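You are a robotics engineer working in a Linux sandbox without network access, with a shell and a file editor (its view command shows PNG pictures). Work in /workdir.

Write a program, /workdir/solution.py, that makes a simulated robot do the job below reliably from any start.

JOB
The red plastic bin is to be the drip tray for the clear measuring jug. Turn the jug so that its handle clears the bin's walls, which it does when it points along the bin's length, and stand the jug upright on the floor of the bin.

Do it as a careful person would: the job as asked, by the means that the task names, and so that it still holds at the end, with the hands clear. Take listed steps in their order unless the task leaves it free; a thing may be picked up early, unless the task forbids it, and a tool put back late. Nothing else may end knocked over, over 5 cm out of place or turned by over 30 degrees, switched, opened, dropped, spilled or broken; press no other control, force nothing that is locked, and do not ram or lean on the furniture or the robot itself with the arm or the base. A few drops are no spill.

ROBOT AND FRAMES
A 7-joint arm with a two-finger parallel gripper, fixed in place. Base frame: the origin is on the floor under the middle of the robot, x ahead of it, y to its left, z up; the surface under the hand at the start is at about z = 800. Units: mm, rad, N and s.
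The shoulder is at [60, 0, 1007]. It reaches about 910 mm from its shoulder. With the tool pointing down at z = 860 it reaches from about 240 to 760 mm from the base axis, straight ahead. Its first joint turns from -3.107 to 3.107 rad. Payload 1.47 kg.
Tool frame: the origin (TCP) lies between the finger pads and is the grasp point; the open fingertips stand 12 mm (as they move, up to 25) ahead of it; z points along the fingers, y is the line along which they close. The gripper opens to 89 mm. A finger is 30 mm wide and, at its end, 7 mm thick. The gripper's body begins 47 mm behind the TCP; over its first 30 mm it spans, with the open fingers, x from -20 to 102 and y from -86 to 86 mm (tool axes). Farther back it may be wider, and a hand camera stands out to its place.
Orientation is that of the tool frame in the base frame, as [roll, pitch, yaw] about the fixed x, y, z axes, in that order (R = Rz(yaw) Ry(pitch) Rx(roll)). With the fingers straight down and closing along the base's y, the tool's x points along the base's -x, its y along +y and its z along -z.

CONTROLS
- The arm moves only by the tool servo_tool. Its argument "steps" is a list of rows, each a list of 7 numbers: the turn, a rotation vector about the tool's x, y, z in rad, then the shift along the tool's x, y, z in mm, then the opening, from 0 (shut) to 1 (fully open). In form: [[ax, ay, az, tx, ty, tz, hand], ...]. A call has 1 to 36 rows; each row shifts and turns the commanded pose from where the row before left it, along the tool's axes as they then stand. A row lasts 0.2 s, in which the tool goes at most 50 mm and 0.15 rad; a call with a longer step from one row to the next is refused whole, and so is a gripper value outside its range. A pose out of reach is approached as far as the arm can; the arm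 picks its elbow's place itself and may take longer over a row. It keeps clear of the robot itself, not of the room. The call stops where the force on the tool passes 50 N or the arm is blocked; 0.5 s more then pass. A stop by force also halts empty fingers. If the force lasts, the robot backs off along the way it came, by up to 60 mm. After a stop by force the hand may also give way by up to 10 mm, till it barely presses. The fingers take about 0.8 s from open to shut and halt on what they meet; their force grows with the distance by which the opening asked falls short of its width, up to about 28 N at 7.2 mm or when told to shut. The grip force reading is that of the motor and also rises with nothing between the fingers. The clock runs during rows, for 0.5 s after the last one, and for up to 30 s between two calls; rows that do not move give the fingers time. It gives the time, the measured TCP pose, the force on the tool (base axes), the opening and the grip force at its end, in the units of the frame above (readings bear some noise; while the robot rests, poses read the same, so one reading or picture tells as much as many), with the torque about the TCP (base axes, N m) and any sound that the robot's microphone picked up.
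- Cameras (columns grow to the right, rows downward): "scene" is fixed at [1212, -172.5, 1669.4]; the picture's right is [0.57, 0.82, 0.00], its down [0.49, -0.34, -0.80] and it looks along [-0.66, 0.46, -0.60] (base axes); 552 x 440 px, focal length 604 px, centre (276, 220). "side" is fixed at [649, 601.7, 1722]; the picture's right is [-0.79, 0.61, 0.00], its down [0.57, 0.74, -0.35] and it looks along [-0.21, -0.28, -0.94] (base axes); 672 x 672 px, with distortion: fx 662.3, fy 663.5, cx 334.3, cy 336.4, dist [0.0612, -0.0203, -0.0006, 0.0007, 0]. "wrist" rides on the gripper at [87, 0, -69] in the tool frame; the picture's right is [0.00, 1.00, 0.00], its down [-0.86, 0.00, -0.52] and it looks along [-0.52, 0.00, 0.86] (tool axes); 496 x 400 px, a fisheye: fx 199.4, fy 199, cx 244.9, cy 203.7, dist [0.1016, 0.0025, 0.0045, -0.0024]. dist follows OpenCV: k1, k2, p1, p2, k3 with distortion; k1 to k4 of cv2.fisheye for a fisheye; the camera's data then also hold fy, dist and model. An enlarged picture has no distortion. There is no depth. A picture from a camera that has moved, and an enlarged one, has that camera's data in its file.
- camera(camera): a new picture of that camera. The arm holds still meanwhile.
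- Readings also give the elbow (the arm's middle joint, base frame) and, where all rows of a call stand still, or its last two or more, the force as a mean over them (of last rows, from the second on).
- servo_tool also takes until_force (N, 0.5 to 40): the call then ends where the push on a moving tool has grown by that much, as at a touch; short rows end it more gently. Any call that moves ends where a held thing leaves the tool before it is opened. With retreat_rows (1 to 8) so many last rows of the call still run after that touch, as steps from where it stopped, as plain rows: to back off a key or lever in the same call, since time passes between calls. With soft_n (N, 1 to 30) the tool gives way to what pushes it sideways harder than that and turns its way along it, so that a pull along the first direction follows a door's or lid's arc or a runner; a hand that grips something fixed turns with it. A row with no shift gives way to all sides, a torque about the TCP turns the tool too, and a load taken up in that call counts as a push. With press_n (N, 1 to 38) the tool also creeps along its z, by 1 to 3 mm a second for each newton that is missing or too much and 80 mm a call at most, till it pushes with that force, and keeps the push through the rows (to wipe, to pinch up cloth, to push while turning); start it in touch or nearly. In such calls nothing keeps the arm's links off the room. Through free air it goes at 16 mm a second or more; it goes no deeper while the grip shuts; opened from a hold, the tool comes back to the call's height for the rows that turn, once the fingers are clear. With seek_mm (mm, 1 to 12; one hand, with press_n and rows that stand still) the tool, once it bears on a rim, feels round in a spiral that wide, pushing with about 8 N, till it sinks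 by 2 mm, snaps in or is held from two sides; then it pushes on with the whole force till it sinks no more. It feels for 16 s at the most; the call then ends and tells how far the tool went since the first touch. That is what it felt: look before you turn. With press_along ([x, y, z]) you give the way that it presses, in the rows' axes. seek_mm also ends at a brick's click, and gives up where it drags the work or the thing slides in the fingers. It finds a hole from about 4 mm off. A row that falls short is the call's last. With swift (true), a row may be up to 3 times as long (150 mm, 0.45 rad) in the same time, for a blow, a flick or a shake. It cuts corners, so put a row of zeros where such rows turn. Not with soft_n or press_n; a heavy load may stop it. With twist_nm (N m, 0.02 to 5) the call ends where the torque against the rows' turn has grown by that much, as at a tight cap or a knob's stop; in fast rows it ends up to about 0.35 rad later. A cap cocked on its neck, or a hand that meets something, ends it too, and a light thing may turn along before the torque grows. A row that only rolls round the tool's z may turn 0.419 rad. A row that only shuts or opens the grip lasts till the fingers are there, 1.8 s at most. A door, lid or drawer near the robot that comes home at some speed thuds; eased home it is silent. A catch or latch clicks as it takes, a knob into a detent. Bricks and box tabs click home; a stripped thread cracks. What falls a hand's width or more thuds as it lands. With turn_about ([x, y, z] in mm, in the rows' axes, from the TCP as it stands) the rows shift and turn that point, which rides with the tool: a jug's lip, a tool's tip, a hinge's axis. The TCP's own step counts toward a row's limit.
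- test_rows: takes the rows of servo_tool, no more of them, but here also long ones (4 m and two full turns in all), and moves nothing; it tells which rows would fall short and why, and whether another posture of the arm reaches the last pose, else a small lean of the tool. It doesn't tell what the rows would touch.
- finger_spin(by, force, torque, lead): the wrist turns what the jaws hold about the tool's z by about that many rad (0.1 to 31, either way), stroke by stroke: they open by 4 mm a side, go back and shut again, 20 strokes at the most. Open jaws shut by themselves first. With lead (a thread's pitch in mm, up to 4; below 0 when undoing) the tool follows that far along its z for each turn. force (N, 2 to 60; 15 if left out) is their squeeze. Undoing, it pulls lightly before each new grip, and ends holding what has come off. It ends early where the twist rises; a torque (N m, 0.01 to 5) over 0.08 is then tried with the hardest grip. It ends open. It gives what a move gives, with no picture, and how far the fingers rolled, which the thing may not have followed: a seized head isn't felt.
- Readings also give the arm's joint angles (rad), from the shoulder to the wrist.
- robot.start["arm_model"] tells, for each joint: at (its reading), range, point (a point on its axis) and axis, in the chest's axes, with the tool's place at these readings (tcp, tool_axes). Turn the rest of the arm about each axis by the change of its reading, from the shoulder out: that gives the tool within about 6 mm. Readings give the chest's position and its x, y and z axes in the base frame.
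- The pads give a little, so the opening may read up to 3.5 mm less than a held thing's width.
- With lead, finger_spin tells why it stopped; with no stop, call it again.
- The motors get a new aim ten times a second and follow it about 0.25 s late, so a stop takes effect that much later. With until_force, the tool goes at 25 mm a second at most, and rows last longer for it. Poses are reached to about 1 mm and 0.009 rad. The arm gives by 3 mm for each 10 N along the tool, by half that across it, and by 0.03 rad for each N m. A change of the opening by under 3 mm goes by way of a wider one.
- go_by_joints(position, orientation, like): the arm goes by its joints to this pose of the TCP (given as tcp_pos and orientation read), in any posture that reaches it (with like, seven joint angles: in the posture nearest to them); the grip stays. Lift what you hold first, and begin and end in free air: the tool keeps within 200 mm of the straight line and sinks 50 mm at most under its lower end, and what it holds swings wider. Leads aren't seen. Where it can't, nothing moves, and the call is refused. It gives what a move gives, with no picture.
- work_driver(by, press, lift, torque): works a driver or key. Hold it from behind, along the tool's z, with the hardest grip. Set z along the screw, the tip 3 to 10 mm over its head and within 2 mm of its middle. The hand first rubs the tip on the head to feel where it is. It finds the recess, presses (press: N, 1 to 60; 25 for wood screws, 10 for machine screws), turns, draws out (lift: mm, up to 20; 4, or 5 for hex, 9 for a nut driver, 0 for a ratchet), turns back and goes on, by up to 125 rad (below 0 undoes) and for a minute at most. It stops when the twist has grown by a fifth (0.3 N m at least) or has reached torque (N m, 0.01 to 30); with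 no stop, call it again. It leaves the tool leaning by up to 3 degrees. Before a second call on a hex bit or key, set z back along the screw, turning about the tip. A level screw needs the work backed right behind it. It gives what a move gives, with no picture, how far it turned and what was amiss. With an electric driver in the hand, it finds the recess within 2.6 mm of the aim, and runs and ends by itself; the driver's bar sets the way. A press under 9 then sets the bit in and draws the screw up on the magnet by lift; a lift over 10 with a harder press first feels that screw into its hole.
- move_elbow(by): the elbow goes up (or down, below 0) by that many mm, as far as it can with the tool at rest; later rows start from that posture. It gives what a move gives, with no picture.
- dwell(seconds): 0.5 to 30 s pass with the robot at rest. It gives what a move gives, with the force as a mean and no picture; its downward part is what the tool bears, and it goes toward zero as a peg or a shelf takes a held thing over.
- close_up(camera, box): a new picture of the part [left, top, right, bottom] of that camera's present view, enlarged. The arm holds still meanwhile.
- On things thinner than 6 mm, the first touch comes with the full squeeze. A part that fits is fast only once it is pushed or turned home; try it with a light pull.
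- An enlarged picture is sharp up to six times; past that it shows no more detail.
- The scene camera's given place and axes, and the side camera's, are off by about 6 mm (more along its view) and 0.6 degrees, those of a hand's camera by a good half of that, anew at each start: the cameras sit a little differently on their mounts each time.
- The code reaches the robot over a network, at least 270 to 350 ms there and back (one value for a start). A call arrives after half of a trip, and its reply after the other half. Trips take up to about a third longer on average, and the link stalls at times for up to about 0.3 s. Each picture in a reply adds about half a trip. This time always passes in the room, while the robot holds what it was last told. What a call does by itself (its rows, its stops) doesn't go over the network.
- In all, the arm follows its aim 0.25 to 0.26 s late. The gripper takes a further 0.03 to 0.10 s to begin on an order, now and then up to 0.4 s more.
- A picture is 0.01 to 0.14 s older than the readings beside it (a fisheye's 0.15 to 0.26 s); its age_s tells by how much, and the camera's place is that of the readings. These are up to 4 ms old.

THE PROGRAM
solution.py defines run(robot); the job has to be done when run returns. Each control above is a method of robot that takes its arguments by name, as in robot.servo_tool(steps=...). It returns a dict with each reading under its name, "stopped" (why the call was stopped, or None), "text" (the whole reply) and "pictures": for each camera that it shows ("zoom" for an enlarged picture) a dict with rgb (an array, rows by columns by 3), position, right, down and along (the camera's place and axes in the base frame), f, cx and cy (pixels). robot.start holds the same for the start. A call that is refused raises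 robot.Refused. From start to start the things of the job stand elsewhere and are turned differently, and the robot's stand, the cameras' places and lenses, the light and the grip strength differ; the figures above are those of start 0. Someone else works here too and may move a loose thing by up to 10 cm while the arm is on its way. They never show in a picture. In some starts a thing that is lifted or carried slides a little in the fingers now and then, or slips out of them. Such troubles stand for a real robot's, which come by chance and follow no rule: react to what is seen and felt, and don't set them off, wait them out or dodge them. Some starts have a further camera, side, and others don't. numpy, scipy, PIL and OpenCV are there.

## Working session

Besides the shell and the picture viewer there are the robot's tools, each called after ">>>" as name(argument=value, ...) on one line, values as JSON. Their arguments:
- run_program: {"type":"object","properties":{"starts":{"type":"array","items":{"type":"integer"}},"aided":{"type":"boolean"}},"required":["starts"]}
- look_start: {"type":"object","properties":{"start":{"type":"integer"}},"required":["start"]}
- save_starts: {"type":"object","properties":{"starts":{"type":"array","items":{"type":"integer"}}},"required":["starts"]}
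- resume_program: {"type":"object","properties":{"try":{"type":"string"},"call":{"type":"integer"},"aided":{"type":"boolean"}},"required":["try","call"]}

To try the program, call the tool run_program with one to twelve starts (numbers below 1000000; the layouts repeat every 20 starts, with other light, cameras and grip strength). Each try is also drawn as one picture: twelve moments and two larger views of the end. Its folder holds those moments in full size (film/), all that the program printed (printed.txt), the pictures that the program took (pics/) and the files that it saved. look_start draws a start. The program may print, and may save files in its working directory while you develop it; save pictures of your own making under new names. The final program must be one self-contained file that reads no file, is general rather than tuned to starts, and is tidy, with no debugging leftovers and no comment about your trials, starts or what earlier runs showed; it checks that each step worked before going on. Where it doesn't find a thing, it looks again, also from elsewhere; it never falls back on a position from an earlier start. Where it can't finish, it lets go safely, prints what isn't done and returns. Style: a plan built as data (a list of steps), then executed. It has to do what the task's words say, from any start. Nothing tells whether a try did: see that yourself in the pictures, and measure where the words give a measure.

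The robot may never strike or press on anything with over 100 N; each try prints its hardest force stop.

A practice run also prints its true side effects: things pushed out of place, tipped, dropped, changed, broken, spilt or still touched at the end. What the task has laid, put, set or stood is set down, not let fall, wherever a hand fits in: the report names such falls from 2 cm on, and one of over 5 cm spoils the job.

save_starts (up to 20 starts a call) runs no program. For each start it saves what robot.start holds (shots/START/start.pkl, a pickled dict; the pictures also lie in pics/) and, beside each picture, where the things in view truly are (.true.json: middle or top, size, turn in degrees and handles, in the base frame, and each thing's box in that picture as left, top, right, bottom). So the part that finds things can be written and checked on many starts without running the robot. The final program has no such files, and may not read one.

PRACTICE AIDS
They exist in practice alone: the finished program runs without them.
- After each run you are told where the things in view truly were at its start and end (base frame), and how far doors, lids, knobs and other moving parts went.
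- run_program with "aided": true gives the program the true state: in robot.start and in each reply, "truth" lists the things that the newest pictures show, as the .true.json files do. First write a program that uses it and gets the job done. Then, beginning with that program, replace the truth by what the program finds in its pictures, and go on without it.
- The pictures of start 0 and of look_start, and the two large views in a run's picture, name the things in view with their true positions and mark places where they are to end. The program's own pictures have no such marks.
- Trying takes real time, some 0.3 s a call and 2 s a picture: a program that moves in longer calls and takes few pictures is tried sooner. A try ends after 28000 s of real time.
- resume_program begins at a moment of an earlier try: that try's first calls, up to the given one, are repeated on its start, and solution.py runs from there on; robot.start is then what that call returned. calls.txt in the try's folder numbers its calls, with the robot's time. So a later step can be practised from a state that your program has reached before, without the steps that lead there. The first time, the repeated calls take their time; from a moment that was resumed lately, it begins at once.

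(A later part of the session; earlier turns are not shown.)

```bash
cd /workdir; cat dev/p1_geometry.py dev/p2_vision.py
```

```text
"""Stand the clear measuring jug in the red bin, its handle along the bin's length.

Both things are found by matching the outlines of their known shapes to the
pictures.  The jug is wider than the gripper, so it is pinched by its wall at
the rim.  Lengths are in mm, angles in rad, and poses are 4 x 4 matrices.
"""
import itertools
from collections import namedtuple

import cv2
import numpy as np
from numpy.linalg import inv, norm
from scipy import ndimage
from scipy.spatial.transform import Rotation

BENCH = 800.0
WORK_AREA = ((250.0, 830.0), (-480.0, 780.0))

# The jug's frame: origin in the middle of its foot, z up its axis, x toward the handle.
JUG_HEIGHT, JUG_FOOT_RADIUS, JUG_TAPER, SPOUT_LENGTH = 145.0, 50.0, 0.062, 12.5
HANDLE_REACH, HANDLE_TOP, HANDLE_END, HANDLE_WIDTH, HANDLE_THICKNESS = 96.0, 133.0, 31.0, 21.0, 11.0

# The bin's frame: origin under its middle, x along its length.
BIN_LENGTH, BIN_WIDTH, BIN_HEIGHT, BIN_DRAFT, BIN_CORNER, BIN_FLOOR = 220.0, 150.0, 90.0, 6.0, 10.0, 3.5

UP = np.array([0.0, 0.0, 1.0])


# ---------------------------------------------------------------- poses

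def frame(shift=(0, 0, 0), turn=(0, 0, 0)):
    """Pose (or stack of poses) from a shift and a rotation vector."""
    shift, turn = np.broadcast_arrays(np.asarray(shift, float), np.asarray(turn, float))
    pose = np.zeros(shift.shape[:-1] + (4, 4))
    pose[..., :3, :3] = Rotation.from_rotvec(turn.copy()).as_matrix()
    pose[..., :3, 3] = shift
    pose[..., 3, 3] = 1
    return pose


def level(x, y, yaw, z=BENCH):
    """Upright pose (or stack of poses) at a place."""
    x, y, yaw, z = np.broadcast_arrays(x, y, yaw, z)
    return frame(np.stack([x, y, z], -1), yaw[..., None] * UP)


def raised(pose, height):
    return frame(height * UP) @ pose


def apply(pose, points):
    """Points moved by a pose, or a list of points moved by each of a stack of poses."""
    shift = pose[:3, 3] if pose.ndim == 2 else pose[..., None, :3, 3]
    return np.asarray(points, float) @ np.swapaxes(pose[..., :3, :3], -1, -2) + shift


def rotvec(pose):
    return Rotation.from_matrix(pose[..., :3, :3]).as_rotvec()


def heading(vector):
    return np.arctan2(vector[..., 1], vector[..., 0])


def tilt(pose):
    return np.arccos(np.clip(pose[..., 2, 2], -1, 1))


def wrap(angle):
    return (angle + np.pi) % (2 * np.pi) - np.pi


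def gap(a, b):
    """Distance and angle between two poses."""
    return norm(a[:3, 3] - b[:3, 3]), norm(rotvec(inv(a) @ b))


def grid(*axes):
    return [values.ravel() for values in np.meshgrid(*axes, indexing="ij")]


# ---------------------------------------------------------------- shapes

def tube_edges(rings, open_end):
    """Edges of a tube through rings of points: start, end, and a point of each adjoining face."""
    beside = np.roll(rings, -1, 1)
    first = np.broadcast_to(rings[0].mean(0), rings[:1].shape)
    last = rings[-2:-1] if open_end else np.broadcast_to(rings[-1].mean(0), rings[:1].shape)
    around = [rings, beside, np.concatenate([first, rings[:-1]]), np.concatenate([rings[1:], last])]
    along = [rings[:-1], rings[1:], beside[:-1], np.roll(rings, 1, 1)[:-1]]
    return np.concatenate([np.stack(edges, -2).reshape(-1, 4, 3) for edges in (around, along)])


class Shape:
    """A mesh, and the picture channel that rises inside its outline."""

    def __init__(self, channel, *parts):
        self.channel = channel
        edges = np.concatenate(parts)
        self.middle = edges[:, :2].mean(1)
        self.step = edges[:, 1] - edges[:, 0]
        self.normals = [np.cross(self.step, edges[:, face] - edges[:, 0]) for face in (2, 3)]
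        self.points = np.unique(edges[:, 0].round(2), axis=0)
        self.centre = (self.points.min(0) + self.points.max(0)) / 2

    def outline(self, eyes):
        """Edges on the outline from each eye: eye index, middle, and step with the inside on its right."""
        first, second = (eyes @ n.T > (n * self.middle).sum(1) for n in self.normals)
        eye, edge = np.nonzero(first == second)
        return eye, self.middle[edge], self.step[edge] * np.where(first[eye, edge], -1, 1)[:, None]


def wall_radius(height):
    return JUG_FOOT_RADIUS + JUG_TAPER * height


def cup_edges(spout, sides, storeys):
    height = np.r_[0, np.linspace(4, JUG_HEIGHT, storeys)][:, None]
    angle = np.linspace(-np.pi, np.pi, sides, endpoint=False)
    lip = np.clip((height - 100) / 45, 0, 1) ** 1.5 * np.exp(-((np.pi - abs(angle)) / 0.3) ** 2)
    radius = wall_radius(height) - 2.5 * (height == 0) + (height == JUG_HEIGHT) + spout * lip
    rings = np.stack(np.broadcast_arrays(radius * np.cos(angle), radius * np.sin(angle), height), -1)
    return tube_edges(rings, open_end=True)


def handle_edges():
    bend = 16.0
    spine = [(x, HANDLE_TOP, 0.0) for x in np.linspace(59, HANDLE_REACH - bend, 5)]
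    spine += [(HANDLE_REACH - bend + bend * np.sin(a), HANDLE_TOP - bend + bend * np.cos(a), a)
              for a in (np.pi / 6, np.pi / 3)]
    spine += [(HANDLE_REACH, z, np.pi / 2) for z in np.linspace(HANDLE_TOP - bend, HANDLE_END, 11)]
    angle = np.arange(8) * np.pi / 4 + np.pi / 8
    across, out = HANDLE_WIDTH * 0.54 * np.cos(angle), HANDLE_THICKNESS * 0.54 * np.sin(angle)
    rings = [np.c_[x + out * np.sin(a), across, z + out * np.cos(a)] for x, z, a in spine]
    return tube_edges(np.array(rings), open_end=False)


def bin_edges():
    rings = []
    for height in np.linspace(0, BIN_HEIGHT, 5):
        inset = BIN_CORNER + BIN_DRAFT * (1 - height / BIN_HEIGHT)
        corners = np.array([(1, 1), (-1, 1), (-1, -1), (1, -1)]) * [BIN_LENGTH / 2 - inset, BIN_WIDTH / 2 - inset]
        ring = []
        for i, corner in enumerate(corners):
            arc = [corner + BIN_CORNER * np.array([np.cos(a), np.sin(a)])
                   for a in np.pi / 2 * (i + np.array([0, 0.5, 1]))]
            ring += arc[:2] + list(np.linspace(arc[2], arc[2] + corners[(i + 1) % 4] - corner, 10, endpoint=False))
        rings.append(np.c_[ring, np.full(len(ring), height)])
    return tube_edges(np.array(rings), open_end=False)


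def pad_edges(side):
    """The end of a fully open finger, in the tool frame."""
    corners = np.array([(15, 45), (15, 52), (-15, 52), (-15, 45), (15, 45)]) * [1, side]
    ring = np.concatenate([np.linspace(a, b, 4, endpoint=False) for a, b in zip(corners, corners[1:])])
    return tube_edges(np.array([np.c_[ring, np.full(len(ring), z)] for z in np.linspace(12, -24, 10)]), False)


JUG = Shape("pale", cup_edges(SPOUT_LENGTH, 48, 11), handle_edges())
CUP = Shape("pale", cup_edges(0, 20, 6))
BIN = Shape("red", bin_edges())
PADS = Shape("dark", pad_edges(1), pad_edges(-1))


def hand_boxes(opening):
    """Boxes (two opposite corners, tool frame) that make up the hand at an opening in mm."""
    half, tip = opening / 2, 25 - 13 * (opening / 89) ** 2
    boxes = [((-22, -56, -47), (30, 56, -170)), ((-55, -35, -95), (40, 35, -300)), ((0, -25, -50), (105, 25, -100))]
    for side in (1, -1):
        boxes.append(((-15, side * half, tip), (15, side * (half + 9), tip - 38)))
        boxes.append(((-15, side * (half + 2), tip - 38), (15, side * (half + 24), tip - 55)))
        boxes.append(((-18, side * half, tip - 55), (18, side * max(half + 42, 60), -90)))
    return boxes


def box_points(box, spacing):
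    return np.stack(grid(*(np.linspace(a, b, int(abs(b - a) // spacing) + 2) for a, b in zip(*box))), -1)


# ---------------------------------------------------------------- seeing

Match = namedtuple("Match", "pose score")

CELL = 10.0
CELLS = np.stack(np.meshgrid(*(np.arange(low, high, CELL) for low, high in WORK_AREA), BENCH, indexing="ij"), -1)[:, :, 0]


class View:
    """One picture, prepared for matching outlines."""

    DIRECTIONS = 24

    def __init__(self, picture, tool=None, opening=0.0):
        self.picture = picture
        self.eye = np.asarray(picture["position"], float)
        self.axes = np.array([picture["right"], picture["down"], picture["along"]], float)
        self.rgb = cv2.GaussianBlur(picture["rgb"].astype(np.float32), (0, 0), 1.0)
        self.height, self.width = self.rgb.shape[:2]
        self.clear = np.ones((self.height, self.width), np.uint8)
        if picture.get("model") == "fisheye":
            self.mask_corners()
        if tool is not None:
            self.mask_hand(tool, opening)
        self.maps = {}

    def mask_corners(self):
        """Leave out the black corners round a fisheye's image circle."""
        dark, _ = ndimage.label(self.rgb.max(2) < 9)
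        corners = dark[[0, 0, -1, -1], [0, -1, 0, -1]]
        self.clear[ndimage.binary_dilation(np.isin(dark, corners[corners > 0]), iterations=5)] = 0

    def mask_hand(self, tool, opening):
        for box in hand_boxes(opening)[3:]:
            self.clear[self.silhouette(apply(tool, box_points(box, 10)), 7)] = 0
        self.clear[int(self.project(apply(tool, (30, 0, -47)))[1]):] = 0

    def project(self, points):
        """Pixels (column, row) of points in the base frame."""
        x, y, z = np.moveaxis((points - self.eye) @ self.axes.T, -1, 0)
        picture, k = self.picture, self.picture.get("dist")
        if picture.get("model") == "fisheye":
            radius = np.hypot(x, y) + 1e-9
            angle = np.minimum(np.arctan2(radius, z), 1.6)
            scale = angle * np.polyval([*k[3::-1], 1], angle * angle) / radius
            a, b = x * scale, y * scale
        else:
            depth = np.maximum(z, 1)
            a, b = x / depth, y / depth
            if k is not None:
                r2 = np.minimum(a * a + b * b, 1.5)
                scale = np.polyval([k[4], k[1], k[0], 1], r2)
                a, b = (a * scale + 2 * k[2] * a * b + k[3] * (r2 + 2 * a * a),
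                        b * scale + 2 * k[3] * a * b + k[2] * (r2 + 2 * b * b))
        return np.stack([picture["cx"] + picture["f"] * a,
                         picture["cy"] + picture.get("fy", picture["f"]) * b], -1)

    def pixels(self, spots):
        """Row and column indices of projected spots, and whether the picture shows them."""
        column, row = np.moveaxis(np.floor(spots).astype(int), -1, 0)
        inside = (column >= 0) & (column < self.width) & (row >= 0) & (row < self.height)
        row, column = row * inside, column * inside
        return row, column, inside & (self.clear[row, column] > 0)

    def sample(self, mask, points):
        """Which points are shown on pixels of a mask."""
        row, column, shown = self.pixels(self.project(points))
        return mask[row, column] & shown

    def silhouette(self, points, margin):
        """Mask of the convex hull of points, grown by a margin in pixels."""
        mask = np.zeros_like(self.clear)
        hull = cv2.convexHull(self.project(points).astype(np.int32))
        cv2.fillConvexPoly(mask, hull, 1)
        return cv2.polylines(mask, [hull], True, 1, 2 * margin) > 0

    def channel(self, name):
        """Clear plastic makes what is behind it paler; the bin is redder than all round it."""
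        red, green, blue = np.moveaxis(np.log(self.rgb + 15), -1, 0)
        if name == "dark":
            return -np.maximum(np.maximum(red, green), blue)
        if name == "red":
            return np.clip(red - np.maximum(green, blue), 0.08, 0.6)
        return np.minimum(np.minimum(red, green), blue) - 0.8 * np.maximum(np.maximum(red, green), blue)

    def edges(self, name, slack):
        """For each direction, how well an edge within slack pixels rises that way, less the clutter there."""
        if (name, slack) not in self.maps:
            down, right = np.gradient(self.channel(name))
            size = np.hypot(down, right) + 1e-6
            peak = cv2.dilate(size, np.ones((3, 3), np.uint8))
            strength = (size * size / (peak * peak + 0.015 ** 2)) * self.clear
            disc = cv2.getStructuringElement(cv2.MORPH_ELLIPSE, (2 * slack + 1,) * 2)
            layers = []
            for angle in np.arange(self.DIRECTIONS, dtype=np.float32) * np.float32(2 * np.pi / self.DIRECTIONS):
                facing = np.maximum(right * np.cos(angle) + down * np.sin(angle), 0) / size
                layer = cv2.dilate(strength * cv2.pow(facing, 12), disc)
                layers.append(cv2.GaussianBlur(layer, (0, 0), 0.6 + slack / 3))
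            layers = np.array(layers)
            self.maps[name, slack] = (layers - cv2.blur(layers.mean(0), (15, 15))).astype(np.float16)
        return self.maps[name, slack]

    def score(self, shape, poses, slack=0):
        """For each pose, the share of the shape's outline that the picture's edges bear out."""
        batch = 4000
        if len(poses) > batch:
            return np.concatenate([self.score(shape, poses[i:i + batch], slack) for i in range(0, len(poses), batch)])
        turns, places = poses[:, :3, :3], poses[:, :3, 3]
        index, middle, step = shape.outline(np.einsum("nji,nj->ni", turns, self.eye - places))
        middle = np.einsum("nij,nj->ni", turns[index], middle) + places[index]
        step = np.einsum("nij,nj->ni", turns[index], step)
        spots = self.project(middle)
        along = self.project(middle + 0.1 * step) - spots
        sight = middle - self.eye
        length = np.sqrt(np.maximum((step * step).sum(1) - (step * sight).sum(1) ** 2 / (sight * sight).sum(1), 0))
        direction = np.rint(np.arctan2(along[:, 0], -along[:, 1]) * self.DIRECTIONS / (2 * np.pi)).astype(int)
        row, column, shown = self.pixels(spots)
        support = self.edges(shape.channel, slack)[direction % self.DIRECTIONS, row, column] * shown
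        total = np.bincount(index, length * np.where(shown, 1, 0.5), len(poses))
        return np.bincount(index, length * support, len(poses)) / total


SLIDE_AND_TURN = np.array([1, 1, 0, 0, 0, 1])


def refine(views, shape, pose, spread, slacks=(3, 1, 0), place=None):
    """Best match near a pose, by sampling ever closer round the best samples so far.

    spread holds the doubt in the six numbers that place turns into poses; by default these are
    shifts along and turns about the base's axes, through the shape's middle.
    """
    if place is None:
        middle = frame(apply(pose, shape.centre))

        def place(changes):
            return middle @ frame(changes[:, :3], changes[:, 3:]) @ inv(middle) @ pose

    random = np.random.default_rng(0)
    spread = np.asarray(spread, float)
    count = 35 * np.count_nonzero(spread)
    mean, sigma = np.zeros(6), spread
    for slack in slacks:
        for _ in range(3):
            changes = mean + sigma * random.standard_normal((count, 6))
            changes[0] = mean
            poses = place(changes)
            scores = sum(view.score(shape, poses, slack) for view in views)
            best = changes[np.argsort(-scores)[:count // 8]]
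            mean, sigma = best.mean(0), 0.3 * sigma + 0.9 * best.std(0)
    poses = place(mean[None])
    return Match(poses[0], np.mean([view.score(shape, poses, 1)[0] for view in views]))


def sweep(views, shape, stance, area, step, yaws, count):
    """The best few places and turns on the bench of a shape in a stance.

    Each view may shift its match by a cell or two, since no camera's place is exactly known.
    """
    xs, ys = (np.arange(low, high + step, step) for low, high in area)
    poses = level(*grid(xs, ys, yaws)) @ stance
    size = (len(xs), len(ys), len(yaws))
    scores = [view.score(shape, poses, 3).reshape(size) for view in views]
    loose = 1 if len(views) == 1 else 2 * round(12 / step) + 1
    total = np.mean([0.8 * ndimage.maximum_filter(s, (loose, loose, 1)) + 0.2 * s for s in scores], 0)
    peaks = np.flatnonzero(total == ndimage.maximum_filter(total, (9, 9, 7), mode=("nearest", "nearest", "wrap")))
    return [Match(poses[i], total.flat[i]) for i in peaks[np.argsort(-total.flat[peaks])[:count]]]


def around(point, reach):
    return [(value - reach, value + reach) for value in point[:2]]


def best_of(matches):
    return max(matches, key=lambda match: match.score)


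def resting(lean):
    """The cup leaning by an angle, its middle over the origin and its lowest point at height zero."""
    pose = frame(turn=(0, lean, 0)) @ frame(-CUP.centre)
    return raised(pose, -apply(pose, CUP.points)[:, 2].min())


UPRIGHT, LYING = 0.0, np.pi / 2 - JUG_TAPER
LEANING = np.radians([25, 45, 65, 110])


def guess_jug(views, area, lean, count):
    """Rough poses of the jug's round body."""
    step, yaws = (6, np.zeros(1)) if lean == UPRIGHT else (10, np.radians(np.arange(0, 360, 10)))
    return sweep(views, CUP, resting(lean), area, step, yaws, count)


def fit_jug(views, guess):
    """From a rough pose of the body: settle the body, find the handle round it, then settle the whole.

    The handle of a fallen jug seldom points up, and cannot lie under the bench.
    """
    upright = tilt(guess) < 1e-3
    doubt = SLIDE_AND_TURN * [5, 5, 0, 0, 0, 0.06] if upright else np.array([5, 5, 5, 0.1, 0.1, 0.06])
    body = refine(views, CUP, guess, doubt, slacks=(3, 1)).pose
    turned = body @ frame(turn=np.radians(np.arange(0, 360, 4))[:, None] * UP)
    sunk = apply(body, CUP.points)[:, 2].min() - apply(turned, JUG.points)[..., 2].min(-1)
    unlikely = 0.02 * np.maximum(turned[:, 2, 0], 0) + 0.01 * np.maximum(sunk - 4, 0)
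    pose = turned[np.argmax(np.mean([view.score(JUG, turned, 3) for view in views], 0) - unlikely)]
    return refine(views, JUG, pose, doubt * [0.5, 0.5, 0.5, 0.5, 0.5, 1])


def search_jug(views, area, leans):
    guesses = sorted((guess for lean in leans for guess in guess_jug(views, area, lean, 2)), key=lambda g: -g.score)
    return best_of(fit_jug(views, guess.pose) for guess in guesses[:4])


def fit_bin(view, last=None):
    """The bin's pose, sought round the reddest stretch of the bench and where it was last seen."""
    red = view.sample(view.channel("red") > 0.3, CELLS + BIN_HEIGHT / 2 * UP)
    spot = CELLS.reshape(-1, 3)[np.argmax(ndimage.gaussian_filter(red.astype(float), 50 / CELL, mode="constant"))]
    yaws = np.radians(np.arange(0, 180, 6))
    guesses = [guess.pose for guess in sweep([view], BIN, np.eye(4), around(spot, 72), 12, yaws, 2)]
    if last is not None:
        guesses.append(last)
    return best_of(refine([view], BIN, guess, SLIDE_AND_TURN * [8, 8, 0, 0, 0, 0.06]) for guess in guesses)


def fit_held_jug(view, tool, grasp):
    """The jug can slide down between the pads, turn about its own axis and swing about the pinch."""
    def place(changes):
        swing = frame(turn=changes[:, 3:] * [1, 1, 0])
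        return tool @ swing @ inv(grasp) @ frame(changes[:, :3], changes[:, 3:] * UP)

    return refine([view], JUG, None, [1, 1, 6, 0.015, 0.04, 0.05], (6, 3, 1, 0), place)


def mount_error(picture, tool):
    """How far (tool axes) the hand camera sits from its given place, judged by the open fingers it shows."""
    local = {key: tool[:3, :3].T @ picture[key] for key in ("right", "down", "along")}
    view = View({**picture, **local, "position": apply(inv(tool), picture["position"])})
    match = refine([view], PADS, np.eye(4), [4, 4, 4, 0, 0, 0], (6, 3, 1, 0))
    return -match.pose[:3, 3] if match.score > 0.3 else np.zeros(3)
```

```bash
cd /workdir; cat dev/p3_room.py dev/p4_arm.py
```

```text
# ---------------------------------------------------------------- what else stands on the bench

def bare_bench(view, jug):
    """Mask of the pixels with the colour that most of the bench has; behind the jug it may be paler."""
    tint = np.log(view.rgb + 10)
    tint -= tint.mean(2, keepdims=True)
    row, column, shown = view.pixels(view.project(CELLS))
    samples = tint[row[shown], column[shown]][::8]
    alike = norm(samples[:, None] - samples, axis=2) < 0.25 * norm(samples, axis=1)
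    usual = samples[np.argmax(alike.sum(0))]
    depth = tint @ usual / (usual @ usual)
    same_hue = norm(tint - depth[..., None] * usual, axis=2) < 0.25 * norm(usual)
    least = np.where(view.silhouette(apply(jug, JUG.points), 3), 0.15, 0.55)
    return ndimage.binary_erosion(ndimage.binary_closing(same_hue & (depth > least), iterations=2))


class Room:
    """How high things can at most stand on each cell: a line of sight that ends on bare bench is free."""

    TALLEST = 200.0

    def __init__(self):
        self.bounds = np.full(CELLS.shape[:2], self.TALLEST)
        self.heights = self.bounds.copy()
        self.space = np.zeros_like(self.bounds)

    def carve(self, view, jug):
        bare = bare_bench(view, jug)
        for height in np.arange(0, self.TALLEST, 10):
            self.bounds[view.sample(bare, CELLS + height * UP) & (self.bounds > height)] = height

    def add_bin(self, bin_pose):
        """Set the heights, with the bin as it is known to be, and each cell's distance from any thing or edge."""
        outside = (abs(apply(inv(bin_pose), CELLS)[..., :2]) - [BIN_LENGTH / 2, BIN_WIDTH / 2]).max(-1)
        bench = np.zeros(self.bounds.shape, np.uint8)
        bare = np.argwhere(self.bounds == 0)
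        if len(bare):
            cv2.fillConvexPoly(bench, cv2.convexHull(bare[:, ::-1].astype(np.int32)), 1)
        before_bench = (np.cumsum(bench, 0) == 0) & bench.any(0)
        self.heights = np.select([outside < -12, outside < 6, before_bench, outside < 40],
                                 [BIN_FLOOR, BIN_HEIGHT, 0, np.minimum(self.bounds, BIN_HEIGHT)], self.bounds)
        self.space = CELL * ndimage.distance_transform_edt((bench > 0) & (self.heights == 0))

    def clearance(self, poses, points):
        """For each pose, the least height of the points over what may stand under them."""
        places = apply(poses, points)
        cells = np.rint((places[..., :2] - CELLS[0, 0, :2]) / CELL).astype(int)
        row, column = np.moveaxis(np.clip(cells, 0, np.array(CELLS.shape[:2]) - 1), -1, 0)
        return (places[..., 2] - BENCH - self.heights[row, column]).min(-1)

    def free_spots(self, near, count):
        """Roomy places on the bench, well apart, the ones near a point first."""
        merit = np.minimum(self.space, 130) - 0.08 * norm(CELLS[..., :2] - near[:2], axis=-1)
        spots = []
        for _ in range(count):
            best = np.unravel_index(np.argmax(merit), merit.shape)
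            if not spots or self.space[best] > 70:
                spots.append(CELLS[best])
            merit[norm(CELLS - CELLS[best], axis=-1) < 70] = -np.inf
        return np.array(spots)


# ---------------------------------------------------------------- the arm

Pace = namedtuple("Pace", "shift turn guard")
FREE, LADEN = Pace(35, 0.11, None), Pace(25, 0.10, None)
WARY, FEELING = Pace(5, 0.03, 4), Pace(2.5, 0.02, 3)

TRAVEL_HEIGHT = BENCH + 215
VIEW_HEIGHT = BENCH + 350
MOST_ROWS = 36
SHUT = 1.5
HAND = np.concatenate([box_points(box, 22) for box in hand_boxes(36)])


def twist(tool):
    """Heading that the tool's x would have with the fingers swung straight down."""
    return np.arctan2(tool[..., 1, 0] + tool[..., 0, 1], tool[..., 0, 0] - tool[..., 1, 1])


def over(tool):
    """A tool pose, raised till the whole hand is above all that stands on the bench."""
    return raised(tool, max(TRAVEL_HEIGHT - apply(tool, HAND)[:, 2].min(), 0))


class Arm:
    """The robot's arm, gripper and cameras, with the latest readings."""

    def __init__(self, robot):
        self.robot, self.reading, self.opening = robot, robot.start, 1.0
        model = robot.start["arm_model"]
        joints, last_axis = np.array(model["point"]), np.array(model["axis"][6])
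        hand = model["tcp"] - joints[5]
        self.shoulder = joints[1] + robot.start["chest position"]
        self.span = norm(joints[3] - joints[1]) + norm(joints[5] - joints[3])
        self.hand_length = hand @ last_axis
        self.wrist_offset = norm(hand - self.hand_length * last_axis)
        pictures = robot.start["pictures"]
        self.cameras = [name for name in ("wrist", "scene", "side") if name in pictures]
        self.camera_place = apply(inv(self.pose), pictures["wrist"]["position"])
        self.camera_error = mount_error(pictures["wrist"], self.pose)

    @property
    def pose(self):
        return frame(self.reading["tcp_pos"], Rotation.from_euler("xyz", self.reading["orientation"]).as_rotvec())

    @property
    def width(self):
        return self.reading["gripper_width"]

    def wrist(self, tool):
        return tool[..., :3, 3] - self.hand_length * tool[..., :3, 2] - self.shoulder

    def posture(self, tool):
        """The reach that is left to spare at a pose, and roughly what the last joint reads there."""
        wrist = self.wrist(tool)
        x, y, z = np.einsum("...i,...ij->j...", wrist, tool[..., :3, :3])
        return self.span - np.hypot(np.hypot(x, y) - self.wrist_offset, z), wrap(heading(wrist) - twist(tool))

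    def route(self, start, end, shares, pivot=(0, 0, 0), roll=None):
        """Poses at shares of the way: the pivot goes straight, and the last joint keeps clear of its stops."""
        roll = self.posture(start)[1] if roll is None else roll
        wanted = wrap(heading(self.wrist(end)) - heading(self.wrist(start))) - (self.posture(end)[1] - roll)
        spin = (wanted + wrap(twist(end) - twist(start) - wanted)) * UP
        swing = rotvec(frame(turn=-spin) @ end @ inv(start))
        shares = np.asarray(shares)[:, None]
        poses = frame(turn=shares * spin) @ frame(turn=shares * swing) @ start
        line = (1 - shares) * apply(start, pivot) + shares * apply(end, pivot)
        poses[:, :3, 3] = line - poses[:, :3, :3] @ pivot
        return poses

    def route_from_here(self, end, shares, pivot=(0, 0, 0)):
        return self.route(self.pose, end, shares, pivot, self.reading["joint angles"][6])

    def rows(self, poses):
        steps = inv(poses[:-1]) @ poses[1:]
        return np.c_[rotvec(steps), steps[:, :3, 3], np.full(len(steps), self.opening)].tolist()

    def follow(self, path, pace):
        """Go along a path (poses for shares of the way), easing in and out; tells whether the tool got there."""
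        poses = path(np.linspace(0, 1, 21))
        trial = np.array(self.rows(poses))
        needed = 20 * max(norm(trial[:, :3], axis=1).max() / pace.turn, norm(trial[:, 3:6], axis=1).max() / pace.shift)
        lengths = np.r_[0, 0.5, np.ones(int(needed)), 0.5]
        rows = self.rows(path(np.cumsum(lengths) / lengths.sum()))
        guard = {"until_force": pace.guard} if pace.guard else {}
        for part in np.array_split(rows, -(-len(rows) // MOST_ROWS)):
            self.reading = self.robot.servo_tool(steps=part.tolist(), **guard)
            if self.reading["stopped"]:
                return False
        distance, angle = gap(self.pose, poses[-1])
        return distance < 6 and angle < 0.06

    def move(self, end, pace, pivot=(0, 0, 0)):
        return self.follow(lambda shares: self.route_from_here(end, shares, pivot), pace)

    def can_follow(self, poses):
        return "every row is in reach" in self.robot.test_rows(steps=self.rows(poses))["text"]

    def grip(self, opening):
        self.opening = opening
        self.reading = self.robot.servo_tool(steps=[[0, 0, 0, 0, 0, 0, opening]] * 2)

    def rise(self):
        if gap(self.pose, over(self.pose))[0] > 10:
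            self.move(over(self.pose), LADEN)

    def keep_elbow_up(self):
        if self.reading["elbow"][2] < self.shoulder[2] + 150:
            self.reading = self.robot.move_elbow(by=150)

    def view(self, camera="wrist"):
        picture = self.robot.camera(camera=camera)["pictures"][camera]
        if camera != "wrist":
            return View(picture)
        position = picture["position"] + self.pose[:3, :3] @ self.camera_error
        return View({**picture, "position": position}, self.pose, self.width)

    def look_down_at(self, spot, aside=0.0):
        """Take the hand camera over a spot, or to one side of it, and give its view."""
        offset = spot[:2] - self.shoulder[:2]
        distance = np.clip(norm(offset), 330, 620)
        bearing = heading(offset) + aside / distance
        camera = level(*self.shoulder[:2], bearing, VIEW_HEIGHT) @ frame((distance, 0, 0), (np.pi, 0, 0))
        self.rise()
        self.move(camera @ frame(turn=(0, 0.2, 0)) @ frame(-self.camera_place), FREE)
        return self.view()
```

```bash
cd /workdir; cat dev/p5_planner.py
```

```text
# ---------------------------------------------------------------- choosing a move

# pose and ready: the tool in the jug's frame, at the pinch and before it; sag: how far the lifted jug droops.
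Grasp = namedtuple("Grasp", "pose ready opening widest sag cost")
Move = namedtuple("Move", "kind grasp end")
INTO_BIN, STAND_UP, SLIDE, LIFT_OUT = "into the bin", "up onto its foot", "along the bench", "out to a free spot"

CARRY_CLEARANCE = BIN_HEIGHT + 30
NEARLY_UPRIGHT = 0.2


def rim_pinch(angle, side, pitch):
    """One finger inside the wall and one outside, at an angle from the handle, the hand leaning along the rim."""
    depth = min(32, 53 * np.cos(pitch) - 22 * abs(np.sin(pitch)) - 8)
    wall = frame(turn=angle * UP) @ frame((wall_radius(JUG_HEIGHT - depth) - 1.3, 0, JUG_HEIGHT - depth))
    pads = wall @ frame(turn=(0, np.pi + JUG_TAPER, 0)) @ frame(turn=side * np.pi / 2 * UP)
    pose = pads @ frame(turn=(0, pitch, 0)) @ frame((0, 0, -6))
    cost = abs(abs(angle) - 1.4) / 0.7 + abs(pitch - 0.17) / 0.4 + (32 - depth) / 6
    return Grasp(pose, raised(pose, depth + 42), 0.55, 15, 0, cost)


def handle_pinch(face, side, pitch, back):
    """The fingertips on the handle's bar, from one face of the jug, the hand leaning toward the mouth."""
    bar = frame((HANDLE_REACH, 0, 72), (face * (np.pi / 2 + pitch), 0, 0))
    pose = bar @ frame(turn=side * np.pi / 2 * UP) @ frame((0, 0, -back))
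    return Grasp(pose, pose @ frame((0, 0, -60)), 0.32, 24, 50, 8 + 2 * pitch)


def hand_clears_jug(grasp):
    points = apply(inv(grasp.pose), JUG.points)[:, None]
    corners = np.array(hand_boxes(0)[:3])
    return not ((points > corners.min(1) - 2) & (points < corners.max(1) + 2)).all(2).any()


RIM_PINCHES = list(filter(hand_clears_jug, itertools.starmap(rim_pinch, itertools.product(
    np.radians([-130, -110, -90, -70, -50, 50, 70, 90, 110, 130]), (1, -1),
    np.radians([-52, -42, -30, -15, 0, 10, 20, 30, 42, 52])))))
LIFTING_PINCHES, SLIDING_PINCHES = (
    [handle_pinch(*choice, back) for choice in itertools.product((1, -1), (1, -1), (0.0, 0.2))] for back in (15, 23))


def places_in_bin(bin_pose):
    """The jug in the middle of the bin's floor, its handle toward either end."""
    return bin_pose @ level(0, 0, [0, np.pi], BIN_FLOOR) @ frame((-18, 0, 0))


def tipping(jug, shares):
    """A fallen jug's poses as it is tipped nearly upright on the edge of its foot, which bears its weight."""
    axis = np.cross(jug[:3, 2], UP) / np.sin(tilt(jug))
    edge = frame(jug[:3, 3] + JUG_FOOT_RADIUS * np.cross(jug[:3, 2], axis))
    shares = np.asarray(shares)[:, None]
    return edge @ frame(3 * shares * UP, shares * (tilt(jug) - NEARLY_UPRIGHT) * axis) @ inv(edge) @ jug


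def stands_in_bin(jug, bin_pose):
    inside = inv(bin_pose) @ jug
    points = apply(inside, JUG.points)
    walls = np.array([BIN_LENGTH, BIN_WIDTH]) / 2 - BIN_DRAFT
    return (tilt(jug) < 0.1 and abs(np.sin(heading(inside[:3, 0]))) < 0.25
            and (abs(points[points[:, 2] < BIN_HEIGHT, :2]) < walls).all())


class Planner:
    """Picks the grasp and the place that the arm finds easiest."""

    HOPELESS = 100

    def __init__(self, arm, room):
        self.arm, self.room, self.tried = arm, room, []

    def strain(self, tools):
        """Cost of tool poses for lack of reach, for a wound-up wrist and for a hand held flat."""
        spare, roll = self.arm.posture(tools)
        lean = np.pi - tilt(tools)
        excesses = (50 - spare, 15 - spare, abs(roll) - 1.5, abs(roll) - 2.4, lean - 0.9, lean - 1.6)
        return sum(weight * np.maximum(excess, 0) for weight, excess in zip((0.1, 1, 2, 50, 4, 50), excesses))

    def effort(self, jug, grasps):
        """Cost of each grasp on the jug at a pose, or at each of a stack of poses."""
        jug = jug[..., None, :, :]
        tools, ready = jug @ [grasp.pose for grasp in grasps], jug @ [grasp.ready for grasp in grasps]
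        strain = np.maximum.reduce([self.strain(poses) for poses in (tools, ready, raised(tools, CARRY_CLEARANCE))])
        clearance = np.minimum(self.room.clearance(tools, HAND), self.room.clearance(ready, HAND))
        sunk = BENCH - apply(tools, HAND)[..., 2].min(-1)
        return strain + np.clip((5 - clearance) / 2, 0, 35) + 5 * np.maximum(sunk - 3, 0)

    def crowding(self, jugs):
        return np.clip(-3 - self.room.clearance(jugs, JUG.points[::5]), 0, 20)

    def pick_costs(self, jug, grasps):
        costs = self.effort(jug, grasps) + [grasp.cost for grasp in grasps]
        for tool in self.tried:
            gaps = [gap(jug @ grasp.pose, tool) for grasp in grasps]
            costs += [8 * (distance < 25 and angle < 0.5) for distance, angle in gaps]
        return costs

    def options(self, kind, start, grasps, grasp_costs, ends, end_costs):
        """The cheapest grasps, each with its best place to go to, and the cost of that move."""
        best = np.argsort(grasp_costs)[:16]
        grasps, poses = [grasps[i] for i in best], [grasps[i].pose for i in best]
        winding = abs(self.arm.posture(ends[:, None] @ poses)[1] - self.arm.posture(start @ poses)[1])
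        totals = grasp_costs[best] + self.effort(ends, grasps) + np.reshape(end_costs, (-1, 1)) + 0.3 * winding
        return [(totals[end, i], Move(kind, grasps[i], ends[end])) for i, end in enumerate(totals.argmin(0))]

    def carrying(self, start, end, grasp, count):
        """The tool's poses while it takes the jug from one pose to another."""
        pivot = apply(inv(grasp.pose), CUP.centre)
        return self.arm.route(start @ grasp.pose, end @ grasp.pose, np.linspace(0, 1, count), pivot)

    def stand_ups(self, jug, places):
        tipped = tipping(jug, [1])[0]
        costs = self.pick_costs(jug, RIM_PINCHES) + self.effort(tipped, RIM_PINCHES) + self.crowding(tipped) / 2
        return self.options(STAND_UP, tipped, RIM_PINCHES, costs, places, self.crowding(places))

    def shifts(self, jug, places):
        """Moves by the handle that leave a fallen jug lying where it is easier to stand up."""
        ends = places @ resting(LYING) @ frame(turn=heading(jug[2, :2] * [-1, 1]) * UP)
        later = np.array([self.pick_costs(end, RIM_PINCHES[::3]).min() + self.crowding(tipping(end, [0, 1])).sum()
                          for end in ends])
        costs = self.pick_costs(jug, LIFTING_PINCHES)
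        options = self.options(LIFT_OUT, jug, LIFTING_PINCHES, costs, ends, later + 4)
        if abs(tilt(jug) - LYING) < 0.08 and apply(jug, CUP.points)[:, 2].min() < BENCH + 8:
            costs = self.pick_costs(jug, SLIDING_PINCHES)
            grasp = SLIDING_PINCHES[np.argmin(costs)]
            bumps = [self.crowding(self.carrying(jug, end, grasp, 9) @ inv(grasp.pose)).sum() / 5 for end in ends]
            options += self.options(SLIDE, jug, SLIDING_PINCHES, costs, ends, later + bumps)
        return options

    def rehearse(self, jug, move):
        """Whether the arm can make the whole move."""
        grasp, height = move.grasp, 0 if move.kind == SLIDE else CARRY_CLEARANCE + move.grasp.sag
        approach = self.arm.route_from_here(over(jug @ grasp.ready), np.linspace(0, 1, 11))
        pick = tipping(jug, np.linspace(0, 1, 6)) if move.kind == STAND_UP else jug[None]
        carry = self.carrying(raised(pick[-1], height), raised(move.end, height), grasp, 13)
        leave = [move.end @ grasp.pose, move.end @ grasp.ready]
        return self.arm.can_follow(np.array([*approach, jug @ grasp.ready, *(pick @ grasp.pose), *carry, *leave]))

    def choose(self, jug, bin_pose):
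        """The easiest move that the arm can make, or None."""
        self.room.add_bin(bin_pose)
        if tilt(jug) < NEARLY_UPRIGHT:
            costs = self.pick_costs(jug, RIM_PINCHES)
            options = self.options(INTO_BIN, jug, RIM_PINCHES, costs, places_in_bin(bin_pose), 0)
        else:
            x, y = self.room.free_spots(jug[:3, 3], 5)[:, :2].T[..., None]
            places = level(x, y, np.radians(np.arange(0, 360, 30))).reshape(-1, 4, 4)
            options = self.stand_ups(jug, places) + self.shifts(jug, places)
        for cost, move in sorted(options, key=lambda option: option[0]):
            if cost < self.HOPELESS and self.rehearse(jug, move):
                self.tried.append(jug @ move.grasp.pose)
                return move
        return None
```

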